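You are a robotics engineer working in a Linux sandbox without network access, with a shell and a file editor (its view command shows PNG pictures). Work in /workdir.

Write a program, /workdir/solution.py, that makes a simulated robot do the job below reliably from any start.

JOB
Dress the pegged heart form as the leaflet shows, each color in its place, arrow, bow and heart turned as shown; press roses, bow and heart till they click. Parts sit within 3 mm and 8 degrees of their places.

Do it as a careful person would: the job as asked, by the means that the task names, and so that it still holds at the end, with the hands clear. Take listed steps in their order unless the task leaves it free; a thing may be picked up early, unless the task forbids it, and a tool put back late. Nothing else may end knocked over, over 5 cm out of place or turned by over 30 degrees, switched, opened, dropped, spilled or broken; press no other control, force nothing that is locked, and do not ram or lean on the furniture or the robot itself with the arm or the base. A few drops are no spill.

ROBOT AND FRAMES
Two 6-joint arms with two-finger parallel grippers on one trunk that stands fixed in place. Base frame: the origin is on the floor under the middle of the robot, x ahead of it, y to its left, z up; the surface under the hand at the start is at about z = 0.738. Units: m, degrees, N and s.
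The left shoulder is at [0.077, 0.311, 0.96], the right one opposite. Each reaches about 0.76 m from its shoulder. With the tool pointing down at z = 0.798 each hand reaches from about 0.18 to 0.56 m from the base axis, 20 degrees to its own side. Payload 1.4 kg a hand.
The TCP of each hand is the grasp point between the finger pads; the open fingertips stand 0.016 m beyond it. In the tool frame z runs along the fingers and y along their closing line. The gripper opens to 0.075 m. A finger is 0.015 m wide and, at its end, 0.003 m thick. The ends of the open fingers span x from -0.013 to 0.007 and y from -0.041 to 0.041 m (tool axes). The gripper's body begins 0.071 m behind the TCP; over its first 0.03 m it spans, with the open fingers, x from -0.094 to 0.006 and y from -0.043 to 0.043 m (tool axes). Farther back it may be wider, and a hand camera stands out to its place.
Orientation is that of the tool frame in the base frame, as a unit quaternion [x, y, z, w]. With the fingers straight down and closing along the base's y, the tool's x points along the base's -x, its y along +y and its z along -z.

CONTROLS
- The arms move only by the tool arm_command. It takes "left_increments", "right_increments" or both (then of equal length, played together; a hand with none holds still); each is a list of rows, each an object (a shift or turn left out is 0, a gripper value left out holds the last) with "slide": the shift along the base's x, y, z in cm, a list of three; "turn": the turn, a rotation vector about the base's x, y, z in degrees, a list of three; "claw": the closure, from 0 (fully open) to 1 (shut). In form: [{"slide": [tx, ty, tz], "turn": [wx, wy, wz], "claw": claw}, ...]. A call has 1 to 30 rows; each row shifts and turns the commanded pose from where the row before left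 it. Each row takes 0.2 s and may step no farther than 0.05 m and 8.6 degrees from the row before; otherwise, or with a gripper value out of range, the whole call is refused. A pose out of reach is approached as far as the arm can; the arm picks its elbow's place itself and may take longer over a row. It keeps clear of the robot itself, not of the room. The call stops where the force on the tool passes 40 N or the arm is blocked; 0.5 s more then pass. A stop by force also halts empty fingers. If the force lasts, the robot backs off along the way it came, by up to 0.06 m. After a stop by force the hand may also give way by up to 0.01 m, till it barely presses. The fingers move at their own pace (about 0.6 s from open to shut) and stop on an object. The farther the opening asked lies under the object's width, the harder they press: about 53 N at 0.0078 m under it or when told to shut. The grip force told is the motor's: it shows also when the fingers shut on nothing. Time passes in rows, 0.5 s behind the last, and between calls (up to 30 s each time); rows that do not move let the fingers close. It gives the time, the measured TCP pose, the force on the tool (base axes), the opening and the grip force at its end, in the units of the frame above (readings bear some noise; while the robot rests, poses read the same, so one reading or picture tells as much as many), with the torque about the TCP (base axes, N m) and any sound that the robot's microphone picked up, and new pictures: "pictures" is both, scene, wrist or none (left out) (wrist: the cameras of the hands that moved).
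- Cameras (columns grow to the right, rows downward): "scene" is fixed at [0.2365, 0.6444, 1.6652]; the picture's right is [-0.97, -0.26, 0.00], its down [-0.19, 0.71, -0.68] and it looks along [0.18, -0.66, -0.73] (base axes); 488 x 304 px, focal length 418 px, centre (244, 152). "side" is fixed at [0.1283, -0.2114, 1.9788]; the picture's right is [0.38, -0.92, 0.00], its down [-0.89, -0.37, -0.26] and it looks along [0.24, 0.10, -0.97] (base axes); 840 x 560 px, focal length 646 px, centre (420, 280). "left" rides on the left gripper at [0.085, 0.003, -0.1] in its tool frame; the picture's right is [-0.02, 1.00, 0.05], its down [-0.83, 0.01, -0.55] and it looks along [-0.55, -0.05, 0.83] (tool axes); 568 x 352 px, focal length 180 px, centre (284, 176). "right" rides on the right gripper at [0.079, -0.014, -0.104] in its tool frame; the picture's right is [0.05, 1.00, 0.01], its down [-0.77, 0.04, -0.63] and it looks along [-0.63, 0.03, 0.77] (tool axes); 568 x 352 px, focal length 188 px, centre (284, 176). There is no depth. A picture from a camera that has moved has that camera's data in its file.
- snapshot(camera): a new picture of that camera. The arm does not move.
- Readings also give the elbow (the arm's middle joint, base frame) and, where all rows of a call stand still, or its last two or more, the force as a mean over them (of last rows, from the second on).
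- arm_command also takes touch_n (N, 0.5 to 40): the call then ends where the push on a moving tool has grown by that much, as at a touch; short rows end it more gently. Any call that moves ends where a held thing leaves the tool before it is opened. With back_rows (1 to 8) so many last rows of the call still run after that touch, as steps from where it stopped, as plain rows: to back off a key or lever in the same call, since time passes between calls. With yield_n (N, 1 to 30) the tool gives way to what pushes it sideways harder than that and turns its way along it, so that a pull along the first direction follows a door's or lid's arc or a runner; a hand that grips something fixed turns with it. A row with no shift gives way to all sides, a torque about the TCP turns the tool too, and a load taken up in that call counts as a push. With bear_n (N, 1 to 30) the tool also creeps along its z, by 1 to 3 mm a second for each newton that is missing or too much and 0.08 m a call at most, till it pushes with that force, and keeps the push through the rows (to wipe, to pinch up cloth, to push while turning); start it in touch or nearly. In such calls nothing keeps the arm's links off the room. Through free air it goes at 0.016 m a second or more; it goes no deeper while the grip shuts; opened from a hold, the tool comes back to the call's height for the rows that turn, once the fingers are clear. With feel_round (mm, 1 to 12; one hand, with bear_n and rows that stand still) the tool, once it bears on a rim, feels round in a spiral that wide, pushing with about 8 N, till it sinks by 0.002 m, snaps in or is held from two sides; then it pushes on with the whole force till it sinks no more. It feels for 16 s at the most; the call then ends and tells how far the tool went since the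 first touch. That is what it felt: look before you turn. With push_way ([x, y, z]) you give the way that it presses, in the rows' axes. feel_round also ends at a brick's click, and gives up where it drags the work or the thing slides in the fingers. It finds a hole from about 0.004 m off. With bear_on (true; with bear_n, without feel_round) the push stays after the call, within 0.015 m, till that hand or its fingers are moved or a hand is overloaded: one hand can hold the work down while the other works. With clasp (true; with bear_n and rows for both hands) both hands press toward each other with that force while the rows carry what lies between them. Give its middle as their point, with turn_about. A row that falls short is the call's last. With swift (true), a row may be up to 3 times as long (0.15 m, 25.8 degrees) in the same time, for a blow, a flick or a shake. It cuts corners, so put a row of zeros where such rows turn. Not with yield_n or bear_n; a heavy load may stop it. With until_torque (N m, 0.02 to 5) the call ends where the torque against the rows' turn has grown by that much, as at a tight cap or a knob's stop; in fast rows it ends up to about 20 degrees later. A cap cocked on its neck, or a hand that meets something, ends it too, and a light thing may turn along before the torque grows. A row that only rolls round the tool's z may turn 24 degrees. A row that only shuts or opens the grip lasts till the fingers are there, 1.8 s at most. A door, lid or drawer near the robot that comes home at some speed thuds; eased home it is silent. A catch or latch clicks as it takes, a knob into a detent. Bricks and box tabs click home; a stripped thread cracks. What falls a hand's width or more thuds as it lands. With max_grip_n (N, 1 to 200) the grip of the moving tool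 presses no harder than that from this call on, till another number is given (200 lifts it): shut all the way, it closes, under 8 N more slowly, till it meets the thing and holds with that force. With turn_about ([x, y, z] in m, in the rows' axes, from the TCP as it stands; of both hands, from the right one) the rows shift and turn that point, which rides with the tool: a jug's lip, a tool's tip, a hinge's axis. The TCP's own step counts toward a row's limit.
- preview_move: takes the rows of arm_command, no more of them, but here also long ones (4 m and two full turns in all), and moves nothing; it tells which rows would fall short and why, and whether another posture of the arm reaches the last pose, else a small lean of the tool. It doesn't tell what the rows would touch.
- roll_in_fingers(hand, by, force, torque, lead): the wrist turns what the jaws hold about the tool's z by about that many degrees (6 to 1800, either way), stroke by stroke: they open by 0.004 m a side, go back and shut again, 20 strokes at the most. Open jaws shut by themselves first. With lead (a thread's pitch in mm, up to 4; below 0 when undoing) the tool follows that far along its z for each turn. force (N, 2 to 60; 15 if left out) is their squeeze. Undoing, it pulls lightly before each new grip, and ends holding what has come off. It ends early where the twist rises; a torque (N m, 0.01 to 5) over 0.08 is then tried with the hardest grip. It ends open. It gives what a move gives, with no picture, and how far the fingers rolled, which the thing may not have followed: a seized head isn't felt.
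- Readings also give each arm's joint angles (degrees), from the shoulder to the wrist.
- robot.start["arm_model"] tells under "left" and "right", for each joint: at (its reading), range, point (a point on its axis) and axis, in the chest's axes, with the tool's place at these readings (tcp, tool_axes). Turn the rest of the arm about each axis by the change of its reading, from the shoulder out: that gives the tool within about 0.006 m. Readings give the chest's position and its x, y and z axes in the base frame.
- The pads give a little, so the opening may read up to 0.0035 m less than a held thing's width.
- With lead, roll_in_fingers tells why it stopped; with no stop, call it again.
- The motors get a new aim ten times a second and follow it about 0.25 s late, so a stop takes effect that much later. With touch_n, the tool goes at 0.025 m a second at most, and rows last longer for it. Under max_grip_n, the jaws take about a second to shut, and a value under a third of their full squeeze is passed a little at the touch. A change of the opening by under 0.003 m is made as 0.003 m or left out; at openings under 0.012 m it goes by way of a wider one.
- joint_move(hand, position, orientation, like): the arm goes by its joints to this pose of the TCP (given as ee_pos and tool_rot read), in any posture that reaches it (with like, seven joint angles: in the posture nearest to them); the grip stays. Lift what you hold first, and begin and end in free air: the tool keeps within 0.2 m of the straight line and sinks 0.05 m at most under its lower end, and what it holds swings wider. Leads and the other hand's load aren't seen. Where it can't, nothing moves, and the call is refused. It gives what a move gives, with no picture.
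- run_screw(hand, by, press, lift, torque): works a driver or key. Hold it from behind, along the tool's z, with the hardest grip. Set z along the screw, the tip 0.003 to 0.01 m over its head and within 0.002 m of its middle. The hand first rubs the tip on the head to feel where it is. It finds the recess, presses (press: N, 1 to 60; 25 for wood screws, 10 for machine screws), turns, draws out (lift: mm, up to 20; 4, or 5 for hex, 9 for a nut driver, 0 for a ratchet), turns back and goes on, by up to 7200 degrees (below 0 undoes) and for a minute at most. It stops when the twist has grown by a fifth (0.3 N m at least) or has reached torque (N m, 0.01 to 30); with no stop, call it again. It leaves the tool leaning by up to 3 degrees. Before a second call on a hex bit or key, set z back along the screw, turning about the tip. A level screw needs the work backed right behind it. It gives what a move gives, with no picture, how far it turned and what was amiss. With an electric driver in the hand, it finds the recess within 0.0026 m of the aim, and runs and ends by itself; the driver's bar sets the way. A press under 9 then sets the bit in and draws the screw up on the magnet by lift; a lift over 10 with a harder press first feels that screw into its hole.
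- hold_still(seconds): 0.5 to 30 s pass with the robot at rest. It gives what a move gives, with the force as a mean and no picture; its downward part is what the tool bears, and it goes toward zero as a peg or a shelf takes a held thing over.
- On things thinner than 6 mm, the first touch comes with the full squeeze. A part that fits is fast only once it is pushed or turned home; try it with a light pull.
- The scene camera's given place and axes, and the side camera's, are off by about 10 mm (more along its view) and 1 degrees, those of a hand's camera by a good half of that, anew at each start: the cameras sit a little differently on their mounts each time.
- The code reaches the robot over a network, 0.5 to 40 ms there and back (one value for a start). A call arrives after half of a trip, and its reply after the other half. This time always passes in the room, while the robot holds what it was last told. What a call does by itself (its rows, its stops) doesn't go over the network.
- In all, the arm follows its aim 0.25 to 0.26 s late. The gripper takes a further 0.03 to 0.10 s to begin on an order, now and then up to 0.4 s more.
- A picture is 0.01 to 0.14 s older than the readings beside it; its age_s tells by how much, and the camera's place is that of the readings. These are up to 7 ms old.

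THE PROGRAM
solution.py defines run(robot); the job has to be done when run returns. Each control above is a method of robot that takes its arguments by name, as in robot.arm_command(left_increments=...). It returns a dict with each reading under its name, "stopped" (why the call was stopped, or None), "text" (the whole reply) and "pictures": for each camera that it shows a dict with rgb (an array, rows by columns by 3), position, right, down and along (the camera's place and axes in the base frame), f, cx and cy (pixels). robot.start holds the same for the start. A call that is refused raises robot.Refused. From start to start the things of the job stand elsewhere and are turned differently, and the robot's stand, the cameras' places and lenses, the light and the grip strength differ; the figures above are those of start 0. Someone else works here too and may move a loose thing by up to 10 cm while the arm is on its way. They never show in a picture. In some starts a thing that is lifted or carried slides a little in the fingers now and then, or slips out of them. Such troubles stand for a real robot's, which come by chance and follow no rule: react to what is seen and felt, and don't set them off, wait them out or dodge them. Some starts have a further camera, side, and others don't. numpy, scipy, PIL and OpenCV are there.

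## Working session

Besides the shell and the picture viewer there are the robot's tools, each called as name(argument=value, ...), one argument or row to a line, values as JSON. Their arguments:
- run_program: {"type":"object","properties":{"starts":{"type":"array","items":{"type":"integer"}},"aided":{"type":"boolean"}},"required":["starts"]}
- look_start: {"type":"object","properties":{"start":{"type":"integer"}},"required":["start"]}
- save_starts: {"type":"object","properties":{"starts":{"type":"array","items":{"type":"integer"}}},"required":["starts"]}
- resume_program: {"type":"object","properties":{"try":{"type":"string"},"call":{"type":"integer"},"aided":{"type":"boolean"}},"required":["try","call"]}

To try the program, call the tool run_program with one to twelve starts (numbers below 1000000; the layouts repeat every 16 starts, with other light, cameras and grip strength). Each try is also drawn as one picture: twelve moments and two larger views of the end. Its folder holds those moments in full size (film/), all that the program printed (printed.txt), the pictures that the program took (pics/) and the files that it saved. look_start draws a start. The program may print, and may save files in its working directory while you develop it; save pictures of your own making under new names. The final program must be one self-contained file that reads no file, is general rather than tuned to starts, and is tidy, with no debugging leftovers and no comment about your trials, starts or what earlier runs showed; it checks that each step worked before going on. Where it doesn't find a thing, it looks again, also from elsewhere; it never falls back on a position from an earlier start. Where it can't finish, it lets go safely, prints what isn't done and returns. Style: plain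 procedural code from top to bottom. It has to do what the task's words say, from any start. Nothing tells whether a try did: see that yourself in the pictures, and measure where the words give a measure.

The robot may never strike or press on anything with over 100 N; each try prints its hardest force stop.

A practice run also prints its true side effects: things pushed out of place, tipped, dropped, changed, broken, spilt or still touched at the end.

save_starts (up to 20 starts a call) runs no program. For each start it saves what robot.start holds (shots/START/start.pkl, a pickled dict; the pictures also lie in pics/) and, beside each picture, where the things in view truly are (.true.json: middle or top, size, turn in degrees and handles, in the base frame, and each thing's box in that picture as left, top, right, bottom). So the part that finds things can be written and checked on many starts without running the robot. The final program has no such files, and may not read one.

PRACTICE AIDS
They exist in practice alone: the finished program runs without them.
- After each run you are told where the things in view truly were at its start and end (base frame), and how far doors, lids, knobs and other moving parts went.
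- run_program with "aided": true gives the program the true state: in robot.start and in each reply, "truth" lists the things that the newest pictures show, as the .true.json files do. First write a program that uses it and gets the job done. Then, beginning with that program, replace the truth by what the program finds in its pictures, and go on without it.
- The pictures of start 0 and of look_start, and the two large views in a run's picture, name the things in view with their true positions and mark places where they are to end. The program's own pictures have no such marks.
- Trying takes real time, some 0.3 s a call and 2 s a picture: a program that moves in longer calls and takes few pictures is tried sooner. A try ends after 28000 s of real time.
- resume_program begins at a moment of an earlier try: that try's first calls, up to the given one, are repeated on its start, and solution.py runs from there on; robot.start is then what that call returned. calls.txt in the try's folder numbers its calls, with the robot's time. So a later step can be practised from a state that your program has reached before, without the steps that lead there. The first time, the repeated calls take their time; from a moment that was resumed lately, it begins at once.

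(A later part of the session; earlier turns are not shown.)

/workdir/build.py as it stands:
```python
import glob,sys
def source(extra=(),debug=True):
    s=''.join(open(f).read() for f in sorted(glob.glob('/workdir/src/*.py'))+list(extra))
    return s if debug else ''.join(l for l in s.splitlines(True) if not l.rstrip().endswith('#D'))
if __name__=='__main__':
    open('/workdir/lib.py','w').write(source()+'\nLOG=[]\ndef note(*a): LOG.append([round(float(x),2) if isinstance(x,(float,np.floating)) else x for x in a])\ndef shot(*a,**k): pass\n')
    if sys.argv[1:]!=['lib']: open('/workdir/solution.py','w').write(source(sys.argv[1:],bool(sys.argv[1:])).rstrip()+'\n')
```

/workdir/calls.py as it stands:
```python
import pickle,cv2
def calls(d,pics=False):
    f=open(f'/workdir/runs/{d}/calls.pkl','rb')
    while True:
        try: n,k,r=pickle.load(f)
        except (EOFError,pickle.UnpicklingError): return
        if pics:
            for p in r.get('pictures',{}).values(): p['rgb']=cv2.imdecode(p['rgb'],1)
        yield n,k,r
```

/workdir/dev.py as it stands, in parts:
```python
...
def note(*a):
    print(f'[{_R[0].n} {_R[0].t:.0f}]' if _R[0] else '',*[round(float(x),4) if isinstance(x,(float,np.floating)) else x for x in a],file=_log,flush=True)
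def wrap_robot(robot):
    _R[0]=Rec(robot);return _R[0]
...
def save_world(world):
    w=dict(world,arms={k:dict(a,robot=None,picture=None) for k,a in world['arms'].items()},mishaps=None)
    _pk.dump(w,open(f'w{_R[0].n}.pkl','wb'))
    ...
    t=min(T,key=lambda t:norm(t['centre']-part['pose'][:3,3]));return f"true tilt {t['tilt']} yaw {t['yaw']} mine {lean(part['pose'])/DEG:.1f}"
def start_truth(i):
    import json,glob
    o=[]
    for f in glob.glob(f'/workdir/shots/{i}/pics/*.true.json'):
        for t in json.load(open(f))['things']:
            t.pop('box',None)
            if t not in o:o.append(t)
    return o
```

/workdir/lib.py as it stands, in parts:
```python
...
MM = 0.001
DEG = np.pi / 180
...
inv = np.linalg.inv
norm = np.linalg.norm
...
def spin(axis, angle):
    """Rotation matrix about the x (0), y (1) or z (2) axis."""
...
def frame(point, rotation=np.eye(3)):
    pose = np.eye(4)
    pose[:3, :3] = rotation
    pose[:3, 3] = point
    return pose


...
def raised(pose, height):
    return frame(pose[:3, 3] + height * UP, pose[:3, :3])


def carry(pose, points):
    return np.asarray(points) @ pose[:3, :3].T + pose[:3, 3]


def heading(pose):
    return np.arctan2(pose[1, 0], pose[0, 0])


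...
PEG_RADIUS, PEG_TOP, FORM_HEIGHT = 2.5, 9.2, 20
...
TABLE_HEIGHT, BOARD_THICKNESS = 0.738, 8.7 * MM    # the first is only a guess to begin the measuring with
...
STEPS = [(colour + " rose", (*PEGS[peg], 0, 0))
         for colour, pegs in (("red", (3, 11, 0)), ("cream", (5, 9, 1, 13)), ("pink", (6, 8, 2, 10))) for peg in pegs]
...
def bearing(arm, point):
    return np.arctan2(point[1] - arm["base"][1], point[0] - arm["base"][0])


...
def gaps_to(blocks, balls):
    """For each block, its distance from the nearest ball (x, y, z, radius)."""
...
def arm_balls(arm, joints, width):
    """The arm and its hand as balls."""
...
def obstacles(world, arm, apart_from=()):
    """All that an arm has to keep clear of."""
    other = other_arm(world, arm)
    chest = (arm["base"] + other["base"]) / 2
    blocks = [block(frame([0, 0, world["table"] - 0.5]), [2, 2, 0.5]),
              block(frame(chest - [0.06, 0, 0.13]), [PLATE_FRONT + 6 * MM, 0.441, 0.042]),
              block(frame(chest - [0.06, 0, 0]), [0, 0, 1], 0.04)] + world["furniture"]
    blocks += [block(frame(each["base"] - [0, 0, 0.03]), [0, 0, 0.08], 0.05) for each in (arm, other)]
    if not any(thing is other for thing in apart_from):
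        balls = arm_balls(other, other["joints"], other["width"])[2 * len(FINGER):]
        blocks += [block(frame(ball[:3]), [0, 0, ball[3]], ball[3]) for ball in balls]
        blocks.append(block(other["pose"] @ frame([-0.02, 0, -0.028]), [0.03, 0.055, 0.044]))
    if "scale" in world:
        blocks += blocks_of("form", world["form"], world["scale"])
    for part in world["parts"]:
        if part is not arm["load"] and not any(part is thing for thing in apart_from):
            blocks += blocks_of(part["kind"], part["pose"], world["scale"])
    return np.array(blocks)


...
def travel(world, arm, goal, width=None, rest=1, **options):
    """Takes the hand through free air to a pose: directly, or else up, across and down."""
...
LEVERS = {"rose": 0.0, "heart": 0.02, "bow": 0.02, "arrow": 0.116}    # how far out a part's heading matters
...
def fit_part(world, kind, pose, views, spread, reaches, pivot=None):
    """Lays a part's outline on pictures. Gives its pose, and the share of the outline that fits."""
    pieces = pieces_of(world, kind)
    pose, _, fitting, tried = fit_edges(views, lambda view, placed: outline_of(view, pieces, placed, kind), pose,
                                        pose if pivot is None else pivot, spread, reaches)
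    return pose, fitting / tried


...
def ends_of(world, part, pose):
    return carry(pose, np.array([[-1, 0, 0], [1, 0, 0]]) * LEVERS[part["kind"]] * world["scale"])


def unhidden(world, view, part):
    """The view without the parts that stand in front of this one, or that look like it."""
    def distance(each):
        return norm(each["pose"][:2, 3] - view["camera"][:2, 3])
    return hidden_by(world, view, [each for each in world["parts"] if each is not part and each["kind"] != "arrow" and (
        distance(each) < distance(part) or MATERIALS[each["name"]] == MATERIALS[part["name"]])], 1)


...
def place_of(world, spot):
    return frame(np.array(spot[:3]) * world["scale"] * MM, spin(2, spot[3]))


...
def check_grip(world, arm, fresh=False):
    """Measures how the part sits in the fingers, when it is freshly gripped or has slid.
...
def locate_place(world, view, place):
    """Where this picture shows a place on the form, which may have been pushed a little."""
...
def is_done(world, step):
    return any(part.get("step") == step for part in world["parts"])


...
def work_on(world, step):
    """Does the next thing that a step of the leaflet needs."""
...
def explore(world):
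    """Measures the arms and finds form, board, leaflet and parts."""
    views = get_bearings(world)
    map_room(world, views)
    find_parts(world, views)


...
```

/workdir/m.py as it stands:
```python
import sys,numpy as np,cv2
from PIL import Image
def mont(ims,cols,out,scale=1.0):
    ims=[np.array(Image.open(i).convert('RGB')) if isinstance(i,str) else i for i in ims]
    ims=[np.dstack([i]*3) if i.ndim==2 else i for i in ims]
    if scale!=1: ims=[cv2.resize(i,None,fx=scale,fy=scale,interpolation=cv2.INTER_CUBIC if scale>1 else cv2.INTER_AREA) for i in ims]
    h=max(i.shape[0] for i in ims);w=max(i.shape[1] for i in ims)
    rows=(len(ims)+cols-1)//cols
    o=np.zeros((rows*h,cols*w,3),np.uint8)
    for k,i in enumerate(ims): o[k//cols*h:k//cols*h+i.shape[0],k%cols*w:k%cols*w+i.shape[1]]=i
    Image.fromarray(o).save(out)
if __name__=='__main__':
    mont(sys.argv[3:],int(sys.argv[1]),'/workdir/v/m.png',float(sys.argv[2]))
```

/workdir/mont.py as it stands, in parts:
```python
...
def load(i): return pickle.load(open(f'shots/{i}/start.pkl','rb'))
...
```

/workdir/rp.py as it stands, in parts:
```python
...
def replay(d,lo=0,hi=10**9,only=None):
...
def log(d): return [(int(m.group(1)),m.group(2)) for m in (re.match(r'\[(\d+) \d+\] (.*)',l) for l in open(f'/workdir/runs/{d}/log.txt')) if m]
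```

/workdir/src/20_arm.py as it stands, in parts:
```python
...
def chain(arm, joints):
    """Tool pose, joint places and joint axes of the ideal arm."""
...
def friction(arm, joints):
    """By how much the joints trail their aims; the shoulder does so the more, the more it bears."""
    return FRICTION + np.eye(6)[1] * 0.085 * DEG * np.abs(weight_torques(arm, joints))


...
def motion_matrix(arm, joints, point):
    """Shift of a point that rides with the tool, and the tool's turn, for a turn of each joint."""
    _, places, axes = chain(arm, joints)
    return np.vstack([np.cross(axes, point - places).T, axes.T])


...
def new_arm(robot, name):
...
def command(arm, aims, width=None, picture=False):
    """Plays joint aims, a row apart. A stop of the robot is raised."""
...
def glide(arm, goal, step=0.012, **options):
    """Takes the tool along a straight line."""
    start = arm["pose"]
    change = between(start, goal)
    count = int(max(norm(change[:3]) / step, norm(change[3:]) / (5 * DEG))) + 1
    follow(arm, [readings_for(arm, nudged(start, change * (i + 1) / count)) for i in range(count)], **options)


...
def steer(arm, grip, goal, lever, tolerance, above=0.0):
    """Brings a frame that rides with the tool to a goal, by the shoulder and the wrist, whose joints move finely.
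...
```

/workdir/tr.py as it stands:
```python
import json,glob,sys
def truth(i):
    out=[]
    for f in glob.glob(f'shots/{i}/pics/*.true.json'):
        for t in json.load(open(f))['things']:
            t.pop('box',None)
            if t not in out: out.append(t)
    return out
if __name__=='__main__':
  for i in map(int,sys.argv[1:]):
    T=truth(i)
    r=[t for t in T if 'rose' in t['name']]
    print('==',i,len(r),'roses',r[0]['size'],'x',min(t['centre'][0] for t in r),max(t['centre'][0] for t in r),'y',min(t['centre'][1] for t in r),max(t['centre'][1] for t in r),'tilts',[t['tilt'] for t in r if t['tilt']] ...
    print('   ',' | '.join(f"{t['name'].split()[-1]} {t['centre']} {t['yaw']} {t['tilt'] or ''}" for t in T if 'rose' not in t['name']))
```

View /workdir/v/m.png

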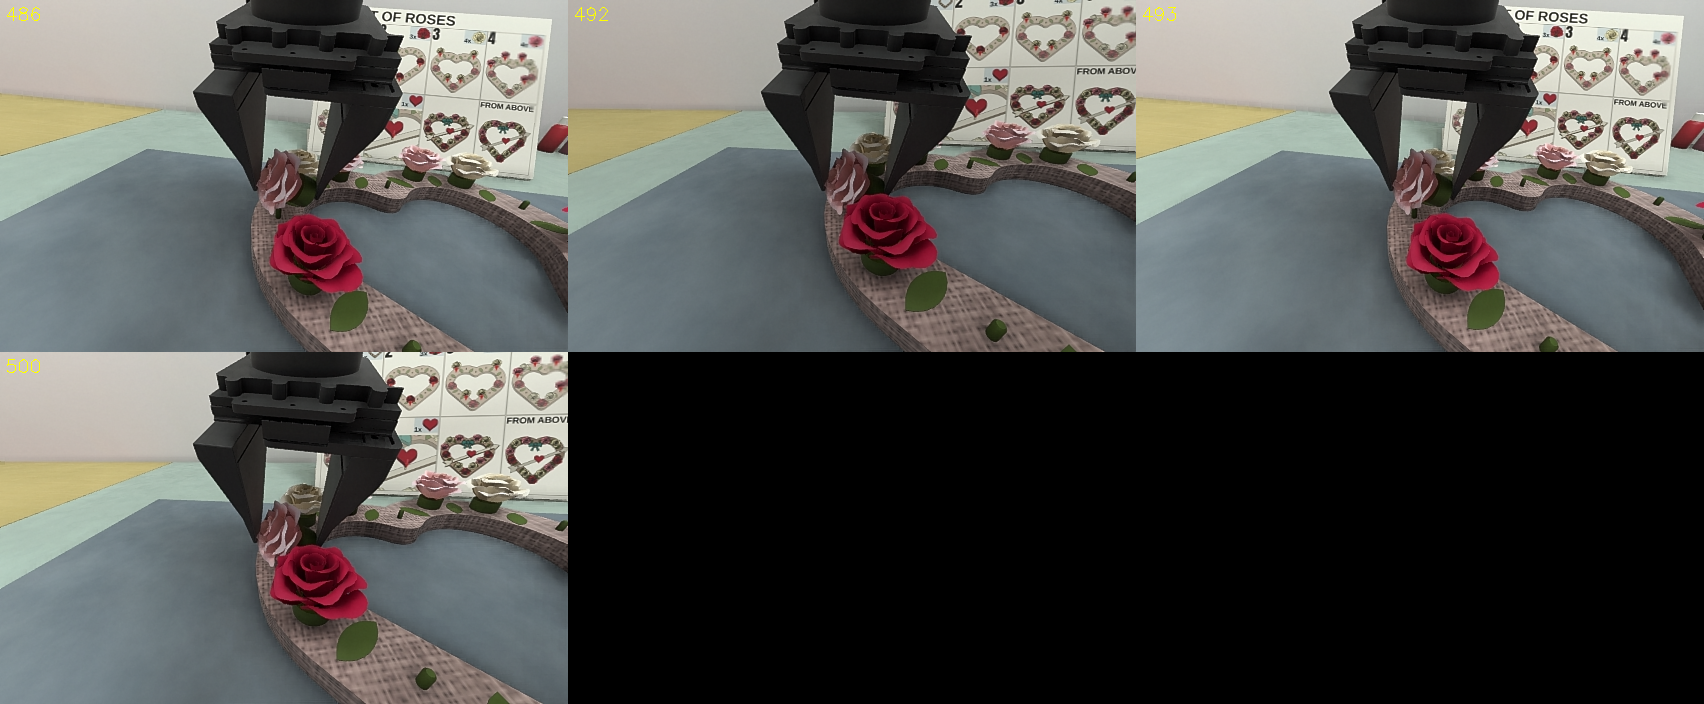

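```bash
cd /workdir && python3 tr.py 3 | grep -v rose | cut -c1-200; python3 - <<'E'
from calls import *
import numpy as np
for i,(n,k,r) in enumerate(calls('021_start1')):
    if i in(286,287,288):
        print(i,n,[(np.round(x['slide'],2).tolist(),np.round(x['turn'],1).tolist()) for x in k.get('left_increments',[])]);print([l for l in r['text'].split('\n') if not l.startswith(('right','chest'))])
        print([(t['name'],t['centre'],t['tilt'],t['foot_top_z']) for t in r['truth'] if 'pink' in t['name'] or 'board' in t['name'] or 'red' in t['name']])
    if i>288: break
E
grep -h "leant\|rammed\|struck" runs/0[12]*/log.txt | cut -c1-150 | head
```

```text
    form [0.357, -0.09, 0.764] -89.0  | arrow [0.283, -0.518, 0.758] -34.0 6 | bow [0.365, -0.347, 0.757] -123.0  | heart [0.217, -0.338, 0.757] 79.0  | board [0.35, -0.109, 0.745] -103.0 
286 arm_command [([-1.36, -1.74, 1.05], [-0.3, -0.7, -2.9]), ([-2.02, -1.7, -0.02], [0.2, 0.7, -2.5]), ([-3.45, -2.56, -0.02], [0.4, 1.1, -4.2]), ([-3.55, -2.21, -0.01], [0.5, 1.1, -4.2]), ([-3.62, -1.85, 0.0], [0.6, 1.0, -4.2]), ([-3.66, -1.5, 0.01], [0.6, 1.0, -4.2]), ([-2.57, -0.84, 0.02], [0.5, 0.7, -3.0]), ([-1.11, -0.3, 0.0], [0.2, 0.3, -1.3]), ([0.0, 0.0, 0.0], [0.0, 0.0, 0.0]), ([0.0, 0.0, 0.0], [0.0, 0.0, 0.0]), ([0.33, 0.26, -0.61], [0.7, 0.7, 1.2])]
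['t: 570.9', 'left_ee_pos: [0.4143, -0.0033, 0.8111]', 'left_tool_rot: [0.331, 0.887, -0.108, 0.303]', 'left_ft_force: [0.8, 0.4, -0.3]', 'left_torque: [0.02, 0.04, -0.02]', 'left_gripper_width: 0.0454', 'left_finger_force: 55.0', 'left_joint angles: [40.7, 31.4, 0.0, 110.9, 0.2, 90.4, -0.4]', 'left_elbow: [0.1791, 0.1971, 1.185]', "left joints allow a turn about the tool's z of: [120.0, -120.0]"]
[('wreath project board', [0.485, -0.179, 0.744], 0, [0.739, 0.748])]
287 arm_command [([-0.52, 1.18, -2.31], [1.6, 1.7, 1.5]), ([-0.05, -0.11, -0.62], [-0.1, -0.1, -0.3]), ([-0.04, -0.09, -0.62], [-0.1, -0.1, -0.2]), ([-0.03, -0.08, -0.62], [-0.1, -0.1, -0.2]), ([-0.02, -0.08, -0.62], [-0.1, -0.1, -0.2]), ([-0.01, -0.07, -0.62], [-0.1, -0.1, -0.2]), ([0.0, 0.0, 0.0], [0.0, 0.0, 0.0]), ([0.62, -0.71, 1.44], [-1.1, -1.2, -0.4])]
['t: 572.9', 'left_ee_pos: [0.4127, -0.001, 0.7743]', 'left_tool_rot: [0.331, 0.888, -0.105, 0.299]', 'left_ft_force: [-3.1, 1.3, 3.9]', 'left_torque: [-0.02, -0.02, 0.03]', 'left_gripper_width: 0.0454', 'left_finger_force: 55.0', 'left_joint angles: [40.7, 36.5, 0.0, 112.7, -6.1, 90.5, -0.4]', 'left_elbow: [0.194, 0.1849, 1.172]', "left joints allow a turn about the tool's z of: [120.0, -120.0]", 'stops so far: 1, the hardest at 40 N', 'stopped in row 8 (left hand): the force on the tool passed its limit at 40 N (the readings are from after the stop); the commanded pose is now the measured one']
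[('wreath project board', [0.485, -0.179, 0.744], 0, [0.739, 0.748])]
288 joint_move []
['t: 573.6', 'left_ee_pos: [0.4126, -0.0012, 0.7744]', 'left_tool_rot: [0.331, 0.888, -0.105, 0.299]', 'left_ft_force: [-1.8, -0.2, 2.6]', 'left_torque: [0.05, 0.0, 0.02]', 'left_gripper_width: 0.0454', 'left_finger_force: 55.2', 'left_joint angles: [40.7, 36.5, 0.0, 112.7, -6.1, 90.5, -0.4]', 'left_elbow: [0.194, 0.1849, 1.172]', 'stops so far: 1, the hardest at 40 N']
[('wreath project board', [0.485, -0.179, 0.744], 0, [0.739, 0.748])]
[375 827]   reply: ['the right forearm leant on something, up to 20 N', 'stops so far: 1', 'stopped in row 7 (right hand): the arm was blocked; the co
```

```bash
cd /workdir && ls shots/3/pics; rm -f v/m.png; python3 - <<'E'
from m import mont
from calls import *
ims=[]
for i,(n,k,r) in enumerate(calls('021_start3')):
    if i==0: ims.append(cv2.resize(cv2.imdecode(r['pictures']['scene']['rgb'],1),(852,528)))
    if i==374: ims.append(cv2.resize(cv2.imdecode(r['pictures']['right']['rgb'],1)[::-1,::-1],(852,528)))
    if i in (374,375): print([l for l in r['text'].split('\n') if not l.startswith(('left','chest'))])
    if i>375: break
mont(ims,2,'v/m.png')
E
```

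```text
000_left.json
000_left.png
000_left.true.json
000_right.json
000_right.png
000_right.true.json
000_scene.json
000_scene.png
000_scene.true.json
000_side.json
000_side.png
000_side.true.json
['t: 825.2', 'right_ee_pos: [0.3564, -0.4743, 0.8165]', 'right_tool_rot: [-0.325, 0.848, -0.138, -0.395]', 'right_ft_force: [-0.3, 0.2, -1.1]', 'right_torque: [0.0, 0.03, 0.0]', 'right_gripper_width: 0.0444', 'right_finger_force: 51.9', 'right_joint angles: [-10.0, 61.5, 0.0, 74.8, 80.5, 125.8, -39.7]', 'right_elbow: [0.3079, -0.3438, 1.0859]', "right joints allow a turn about the tool's z of: [160.0, -70.0]"]
['t: 827.0', 'right_ee_pos: [0.3676, -0.4771, 0.7941]', 'right_tool_rot: [-0.321, 0.855, -0.15, -0.379]', 'right_ft_force: [1.4, 0.2, -0.5]', 'right_torque: [0.02, 0.02, 0.02]', 'right_gripper_width: 0.0444', 'right_finger_force: 52.0', 'right_joint angles: [-10.1, 64.9, 0.0, 72.3, 77.2, 126.1, -39.7]', 'right_elbow: [0.3151, -0.3449, 1.072]', "right joints allow a turn about the tool's z of: [160.0, -80.0]", 'the right forearm leant on something, up to 20 N', 'stops so far: 1', 'stopped in row 7 (right hand): the arm was blocked; the commanded pose is now the measured one']
```

View /workdir/v/m.png

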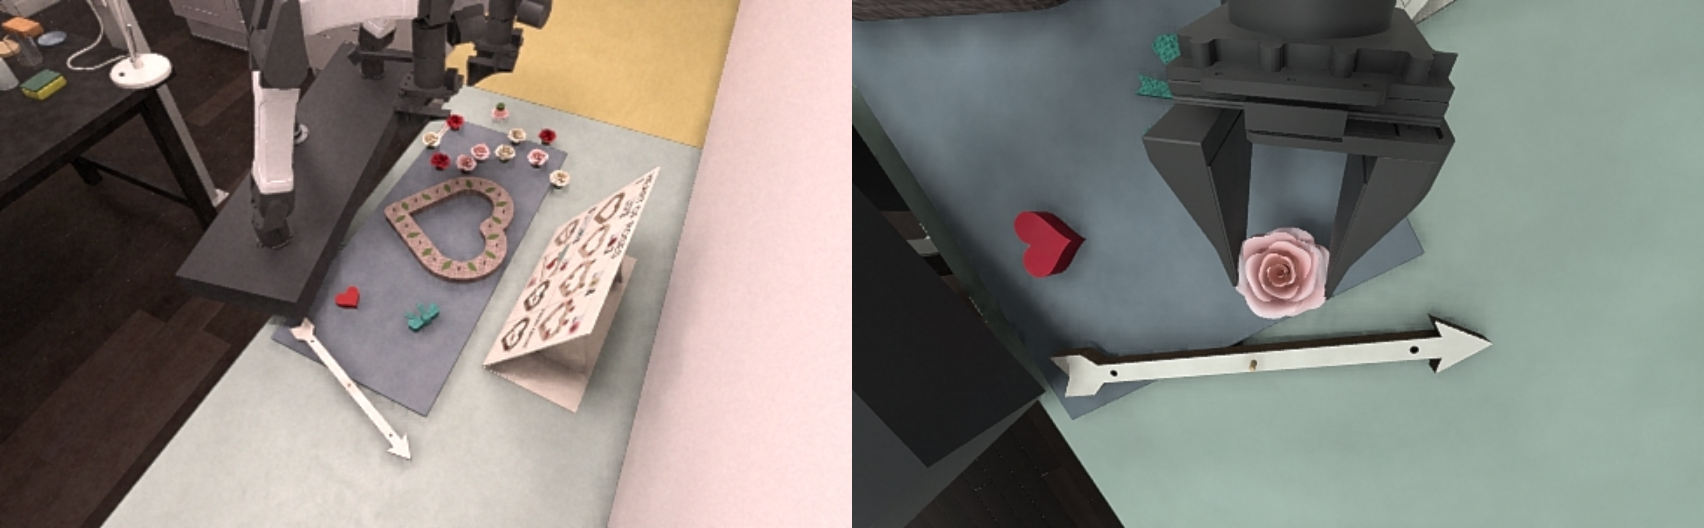

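```bash
cd /workdir && python3 build.py lib && python3 - <<'E'
from rp import *
print({t['name']:t for t in start_truth(3) if 'rose' not in t['name']} if 'start_truth' in dir() else '')
for i,w,k,r,v in replay('021_start3',375,375,only=()):
    a=w['arms']['right'];B=arm_balls(a,a['joints'],a['width']);bl=np.array(w['furniture'])
    print(w['leaflet'],heading(w['leaflet'])/DEG)
    print(np.array([gaps_to(bl,b[None])[0] for b in B[100:]])*100);print(chain(a,a['joints'])[1]); print(carry(inv(w['leaflet']),B[-2:,:3]))
E
cat W.py; cat q12.py; python3 -c "
import json;print(json.load(open('/workdir/shots/3/pics/000_scene.true.json')))" | tr '{' '\n' | grep -v rose | cut -c1-250
```

```text
[[-0.25  0.97  0.    0.55]
 [-0.97 -0.25  0.   -0.22]
 [ 0.    0.    1.    0.74]
 [ 0.    0.    0.    1.  ]] -104.60592146445632
[ 6.66  8.79 11.32  4.36  6.81  9.39  2.3   4.88  7.46  5.22  3.55 11.61 13.88 15.53 30.7  26.48 20.26 14.04  7.81  1.59]
[[ 0.06 -0.3   0.96]
 [ 0.08 -0.3   0.96]
 [ 0.31 -0.35  1.07]
 [ 0.52 -0.38  0.93]
 [ 0.48 -0.37  0.87]
 [ 0.48 -0.37  0.87]]
[[ 0.16 -0.04  0.22]
 [ 0.16  0.02  0.19]]
from lib import *
import pickle,time,sys,glob
from tr import truth
from m import mont
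np.set_printoptions(precision=2,suppress=True,linewidth=200)
src=open('dev.py').read();exec(src[src.index('def describe'):src.index('_shots=')]);exec(src[src.index('def show'):src.index('def true_tilt')])
import lib;lib.show=show;lib.true_tilt=lambda *a:0;lib.describe=describe
def W(i,gt=True):
    w=pickle.load(open(f'/workdir/runs/{"015" if i<8 else "016"}_start{i}/w0.pkl','rb'))
    if gt: w['truth']=truth_parts(w,truth(i))
    return w
def WB(i):
    w=W(i)
    for a in w['arms'].values(): balance_colours(w,a,w['views'])
    return w
COL=dict(red=(255,0,0),pink=(0,-130,200),pale=(255,255,0),teal=(0,255,255),socket=(0,255,0),ground=(70,90,70),board=(-30,-50,50))
def classes(v): return np.uint8(np.clip(sum(material(v,k)[...,None]*c for k,c in COL.items()),0,255))
def WB(i):
    w=W(i)
    for a in w['arms'].values(): balance_colours(w,a,w['views'])
    for v in w['views']: place_view(v,w['arms'][v['hand']])
    return w
def WP(i):
    w=WB(i);w.update({k:v for k,v in pickle.load(open(f'worlds/{i}.pkl','rb')).items() if k not in('views','arms','truth')});return w
from W import *
for i in map(int,sys.argv[1:]):
    w=pickle.load(open(f'worlds/{i}.pkl','rb'));w['chance']=np.random.default_rng(1);print('##',i)
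    for name,spot in STEPS:
        C=[p for p in loose_parts(w) if p['name']==name];Q=w['form']@place_of(w,spot);p=C[0];rel=False
        for k in range(4):
            M=[m for p in C if (m:=direct_move(w,p,p['pose'],Q))]
            if M:
                m=min(M,key=lambda m:m['cost']);p=m['part']
                if m['cost']>7 or rel: print('  ',describe(m))
                if m['cost']>7 and (e:=relay_move(w,p,Q)) and e['cost']+3<m['cost']: print('   easier',describe(e));p['pose']=e['rest'];rel=True;continue
                break
            t=time.time();rel=True
            for p in C:
                m=relay_move(w,p,Q)
                if m: break
            if not m: print('   NO',name,p['pose'][:2,3],round(time.time()-t));break
            print('   relay',describe(m),round(lean(m['goal'])/DEG),round(time.time()-t),'s');p['pose']=m['rest']
        p['pose']=Q;p['place']=place_of(w,spot)

'time_s': 0.0, 'things': [
'name': 'pegged heart form', 'centre': [0.357, -0.09, 0.764], 'size': [0.311, 0.288, 0.03], 'yaw': -89.0, 'tilt': 0, 'foot_top_z': [0.749, 0.779], 'box': [220, 102, 294, 164]}, 
'name': 'cupid arrow', 'centre': [0.283, -0.518, 0.758], 'size': [0.338, 0.042, 0.021], 'yaw': -34.0, 'tilt': 6, 'foot_top_z': [0.739, 0.777], 'box': [166, 183, 236, 265]}, 
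'name': 'ribbon bow', 'centre': [0.365, -0.347, 0.757], 'size': [0.07, 0.056, 0.022], 'yaw': -123.0, 'tilt': 0, 'foot_top_z': [0.742, 0.773], 'box': [232, 174, 252, 192]}, 
'name': 'pop-on heart', 'centre': [0.217, -0.338, 0.757], 'size': [0.049, 0.049, 0.015], 'yaw': 79.0, 'tilt': 0, 'foot_top_z': [0.749, 0.764], 'box': [192, 165, 206, 178]}, 
'name': 'wreath project board', 'centre': [0.35, -0.109, 0.745], 'size': [0.795, 0.341, 0.009], 'yaw': -103.0, 'tilt': 0, 'foot_top_z': [0.74, 0.749], 'box': [155, 70, 325, 241]}]}
```

```bash
cd /workdir && cat > q31.py <<'E'
from rp import *
for d in sys.argv[1:]:
    L=log(d);cur='';M={}
    for n,l in L:
        if l.startswith('====='): cur=l
        if cur.startswith('===== arrow') and l.startswith(('LOWERED','mounted arrow 1')): M[n]=l
    if not M: continue
    T={}
    for i,w,k,r,v in replay(d,min(M)-5,max(M),only=M):
        for t in r['truth']: T[t['name'].split()[-1]]=t
        if v is None: continue
        part=[p for p in w['parts'] if p['kind']=='arrow'][0];place=place_of(w,STEPS[11][1]);part['pose']=w['form']@place
        goal=locate_place(w,v,place);goal=locate_place(w,v,place);out=[]
        u=unhidden(w,v,part)
        for z,pitch in((0,0),(4.6,2.3),(4.6,-2.3),(9.2,0)):
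            p,s=fit_part(w,'arrow',goal@frame([0,0,z*MM],spin(1,pitch*DEG)),[u],np.array([.3*MM,3*MM,4*MM,.5*DEG,2*DEG,1.5*DEG]),(5,3,2,1.5))
            out.append((s,(ends_of(w,part,p)-ends_of(w,part,goal))@goal[:3,:3]/MM))
        s,e=max(out,key=lambda o:o[0])
        print(d,i,M[i][:7],'true',round((T['arrow']['centre'][2]-T['form']['centre'][2])*1e3),T['arrow']['tilt'],round(T['arrow']['yaw']-T['form']['yaw']-24.3),'| fit',round(s,2),e[0].round(1),e[1].round(1),'first',out[0][1][:,2].round(1))
E
ls -d runs/01[789]* | tr '\n' ' '; python3 q31.py 021_start1 021_start6 020_start0 020_start2 020_start4 020_start5 020_start7 2>&1 | tail -40
```

```text
runs/017_start0 runs/017_start4 runs/017_start9 runs/018_start4 runs/019_start0 021_start1 413 LOWERED true 22 3 1 | fit 0.98 [0.3 0.9 0.4] [-0.1  2.7 14.6] first [ 0.4 14.6]
021_start1 426 LOWERED true 16 0 0 | fit 0.97 [ 0.1 -0.5 -0.6] [-0.1 -1.9  8.4] first [-0.6  7.1]
021_start1 439 LOWERED true 16 0 0 | fit 0.97 [ 0.1  0.7 -0.5] [-0.  -0.4  6.9] first [-0.5  6.9]
021_start1 452 LOWERED true 16 0 0 | fit 0.98 [ 0.8  0.1 -0.4] [ 0.7 -0.7  6.5] first [-0.4  5.4]
021_start1 463 LOWERED true 16 1 1 | fit 0.97 [ 0.1 -0.7  0.2] [ 0.1 -0.5  5.6] first [0.1 5.4]
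021_start1 465 mounted true 16 0 1 | fit 0.98 [-0.  -0.4 -0.4] [-0.   0.5  0.3] first [-0.4  0.3]
021_start6 340 LOWERED true 16 1 0 | fit 0.96 [-0.   1.  -0.9] [-0.  -0.4  0.1] first [-0.9  0.1]
021_start6 342 mounted true 16 0 0 | fit 1.0 [ 0.   0.8 -1.4] [ 0.  -0.4 -0.5] first [-1.4 -0.5]
020_start0 418 LOWERED true 15 1 0 | fit 0.93 [ 0.3  0.5 -2.1] [ 0.3  0.8 -2.9] first [-2.2 -2.7]
020_start2 534 LOWERED true 15 0 0 | fit 0.9 [-0.   1.2  4.4] [-0.1  0.2 -1.9] first [ 0.5 -1.9]
020_start4 402 LOWERED true 14 1 0 | fit 0.97 [-0.   0.8  3.3] [-0.1  0.5 -2. ] first [ 0.7 -1.8]
020_start5 388 LOWERED true 15 1 1 | fit 0.89 [ 0.2  0.3 -0.3] [ 0.2  0.5 -0.8] first [-0.3 -0.8]
020_start7 382 LOWERED true 16 2 1 | fit 0.98 [ 0.4  0.9 -0.5] [ 0.4  0.9 -0.8] first [-0.5 -0.8]
```

```bash
cd /workdir && cat > e30.py <<'E'

def dab(arm, spot, depth, lift=4*MM):
    point, joints, fine = (arm["pose"] @ arm["grip"])[:3, 3], arm["joints"], np.array([0, 1, 0, 1, 1, 0]) > 0
    effect, shoulder, drag = motion_matrix(arm, joints, point)[:3] * fine, np.eye(6)[1], friction(arm, joints)
    change, rise = np.linalg.lstsq(effect, spot - point, rcond=1e-6)[0], shoulder / effect[2, 1]
    here = np.where(fine, joints, arm["aim"])
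    up = shoulder * (change - drag) + lift * rise
    across = (1 - shoulder) * (change + drag * np.sign(change) * (np.abs(change) > 0.03 * DEG))
    down = here + change + shoulder * drag
    command(arm, [here + up] + [here + up + across] * 3 + list(np.linspace(down + lift / 2 * rise, down - depth * rise, 4)))
    note("dab", (spot - point) / MM, "want", change[[1,3,4]] / DEG, "got", (arm["joints"] - joints) / DEG, arm["force"])
    return (arm["pose"] @ arm["grip"])[:3, 3]

def map_peg(world, move):
    arm, part, size = move["arm"], move["part"], world["scale"] * MM
    place = inv(world["form"]) @ move["goal"]
    travel(world, arm, raised(move["goal"] @ inv(arm["grip"]), 0.045), rest=2, picture=True)
    goal = locate_place(world, check_grip(world, arm)[0], place)
    glide(arm, raised(goal @ inv(arm["grip"]), 0.018), 0.007, picture=True)
    goal = locate_place(world, check_grip(world, arm)[0], place)
    top = raised(goal, PEG_TOP * size)
    steer(arm, arm["grip"], top, LEVERS[part["kind"]], 0.5 * MM, 6 * MM)
    S = spin(2, bearing(arm, top[:3, 3]))
    pts = sorted([np.array([a + b / 2, b * .866, 0]) * 1.1 * MM for a in range(-3, 4) for b in range(-3, 4) if abs(a + b) <= 3], key=lambda p: (round(norm(p) / MM, 2), np.arctan2(p[1], p[0])))
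    for i, p in enumerate(pts):
        got = dab(arm, top[:3, 3] + S @ p, 6 * MM)
        note("DAB", part["name"], p / MM, (got - top[:3, 3]) @ S / MM, arm["clicks"])
        if arm["clicks"]: return True
        if got[2] < top[2, 3] - 3 * MM:
            j = arm["joints"]; a = arm["aim"].copy(); a[1] = j[1] - friction(arm, j)[1] + (top[2, 3] + 3 * MM - got[2]) / motion_matrix(arm, j, got)[2, 1]
            command(arm, [a] * 3)
        if i % 12 == 0:
            g0 = arm["grip"]; locate_place(world, check_grip(world, arm)[0], place); arm["grip"] = g0

_seat = seat
def seat(world, move):
    if move["part"]["kind"] == "arrow" or not map_peg(world, move):
        _seat(world, move)

def run(robot):
    robot = wrap_robot(robot)
    world = dict(arms={name: new_arm(robot, name) for name in ("left", "right")}, furniture=[], parts=[],
                 form=frame([0, 0, TABLE_HEIGHT + 0.028]), table=TABLE_HEIGHT + 0.04, shaken=False,
                 chance=np.random.default_rng(1), mishaps=(RuntimeError, robot.Refused))
    explore(world)
    try:
        for k in (0, 12, 11, 13):
            for _ in range(3):
                if not is_done(world, STEPS[k]):
                    save_world(world); work_on(world, STEPS[k])
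    except RuntimeError as e: print(e)
E
python3 build.py dev.py e30.py
```

```text
(no output)
```

run_program(
  starts=[1,4],
  aided=true,
)

```text
start 1: the program ran to its end; ended at 728 s after 365 calls; force stops 0; side effects: none; picture: runs/022_start1/film.png
truly, at the start (base frame, m): pegged heart form middle [0.487, -0.19, 0.764], turned -89.0 degrees; cupid arrow middle [0.484, -0.525, 0.759], turned 24.0 degrees; pop-on rose middle [0.54, 0.106, 0.768], turned 79.0 degrees; pop-on rose middle [0.567, 0.2, 0.768], turned -23.0 degrees; pop-on rose middle [0.474, 0.254, 0.76], turned 114.0 degrees; pop-on rose middle [0.366, 0.217, 0.768], turned -170.0 degrees; pop-on rose middle [0.344, -0.011, 0.768], turned 157.0 degrees; pop-on rose middle [0.624, 0.034, 0.768], turned -152.0 degrees; pop-on rose middle [0.441, 0.05, 0.768], turned 91.0 degrees; pop-on rose middle [0.626, 0.114, 0.768], turned -23.0 degrees; pop-on rose middle [0.663, 0.201, 0.76], turned 107.0 degrees; pop-on rose middle [0.499, 0.171, 0.768], turned 129.0 degrees; pop-on rose middle [0.426, 0.129, 0.768], turned 155.0 degrees; ribbon bow middle [0.558, -0.409, 0.757], turned -108.0 degrees; pop-on heart middle [0.362, -0.411, 0.756], turned -115.0 degrees; wreath project board middle [0.484, -0.179, 0.744], turned -88.0 degrees
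truly, at the end (base frame, m): pegged heart form middle [0.487, -0.19, 0.764], turned -89.0 degrees; cupid arrow middle [0.495, -0.216, 0.78], turned -65.0 degrees; pop-on rose middle [0.491, -0.315, 0.789], turned 2.0 degrees; pop-on rose middle [0.567, 0.2, 0.768], turned -23.0 degrees; pop-on rose middle [0.366, 0.217, 0.768], turned -170.0 degrees; pop-on rose middle [0.344, -0.011, 0.768], turned 157.0 degrees; pop-on rose middle [0.624, 0.034, 0.768], turned -152.0 degrees; pop-on rose middle [0.442, 0.05, 0.768], turned 91.0 degrees; pop-on rose middle [0.626, 0.114, 0.768], turned -23.0 degrees; pop-on rose middle [0.663, 0.201, 0.76], turned 107.0 degrees; pop-on rose middle [0.499, 0.171, 0.768], turned 129.0 degrees; pop-on rose middle [0.426, 0.129, 0.768], turned 155.0 degrees; ribbon bow middle [0.576, -0.189, 0.778], turned -87.0 degrees; pop-on heart middle [0.499, -0.219, 0.79], turned -65.0 degrees; wreath project board middle [0.485, -0.179, 0.744], turned -88.0 degrees; wreath leaflet middle [0.812, -0.124, 0.867], turned -85.0 degrees

start 4: the program ran to its end; ended at 623 s after 323 calls; force stops 0; side effects: none; picture: runs/022_start4/film.png
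truly, at the start (base frame, m): pegged heart form middle [0.383, -0.168, 0.759], turned -99.0 degrees; cupid arrow middle [0.306, -0.48, 0.754], turned 177.0 degrees; pop-on rose middle [0.298, 0.181, 0.763], turned -164.0 degrees; pop-on rose middle [0.311, 0.098, 0.763], turned -157.0 degrees; pop-on rose middle [0.606, 0.081, 0.754], turned 179.0 degrees; pop-on rose middle [0.295, 0.032, 0.763], turned -16.0 degrees; pop-on rose middle [0.536, 0.125, 0.763], turned -146.0 degrees; pop-on rose middle [0.358, 0.008, 0.763], turned -175.0 degrees; pop-on rose middle [0.384, 0.089, 0.763], turned -85.0 degrees; pop-on rose middle [0.516, 0.059, 0.763], turned 162.0 degrees; pop-on rose middle [0.476, 0.11, 0.763], turned 87.0 degrees; pop-on rose middle [0.583, 0.196, 0.754], turned -26.0 degrees; pop-on rose middle [0.431, 0.026, 0.763], turned 90.0 degrees; ribbon bow middle [0.478, -0.625, 0.744], turned -32.0 degrees; pop-on heart middle [0.257, -0.421, 0.752], turned -30.0 degrees; wreath project board middle [0.365, -0.172, 0.74], turned -100.0 degrees
truly, at the end (base frame, m): pegged heart form middle [0.384, -0.168, 0.759], turned -98.0 degrees; cupid arrow middle [0.387, -0.193, 0.773], turned -74.0 degrees; pop-on rose middle [0.298, 0.181, 0.763], turned -164.0 degrees; pop-on rose middle [0.369, -0.279, 0.781], turned 120.0 degrees; pop-on rose middle [0.606, 0.081, 0.754], turned 179.0 degrees; pop-on rose middle [0.295, 0.032, 0.763], turned -16.0 degrees; pop-on rose middle [0.536, 0.125, 0.763], turned -146.0 degrees; pop-on rose middle [0.358, 0.008, 0.763], turned -175.0 degrees; pop-on rose middle [0.384, 0.089, 0.763], turned -85.0 degrees; pop-on rose middle [0.516, 0.059, 0.763], turned 162.0 degrees; pop-on rose middle [0.476, 0.11, 0.763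], turned 87.0 degrees; pop-on rose middle [0.583, 0.196, 0.754], turned -26.0 degrees; pop-on rose middle [0.431, 0.026, 0.763], turned 90.0 degrees; ribbon bow middle [0.462, -0.18, 0.771], turned -102.0 degrees; pop-on heart middle [0.39, -0.197, 0.782], turned -76.0 degrees; wreath project board middle [0.365, -0.172, 0.74], turned -100.0 degrees
```

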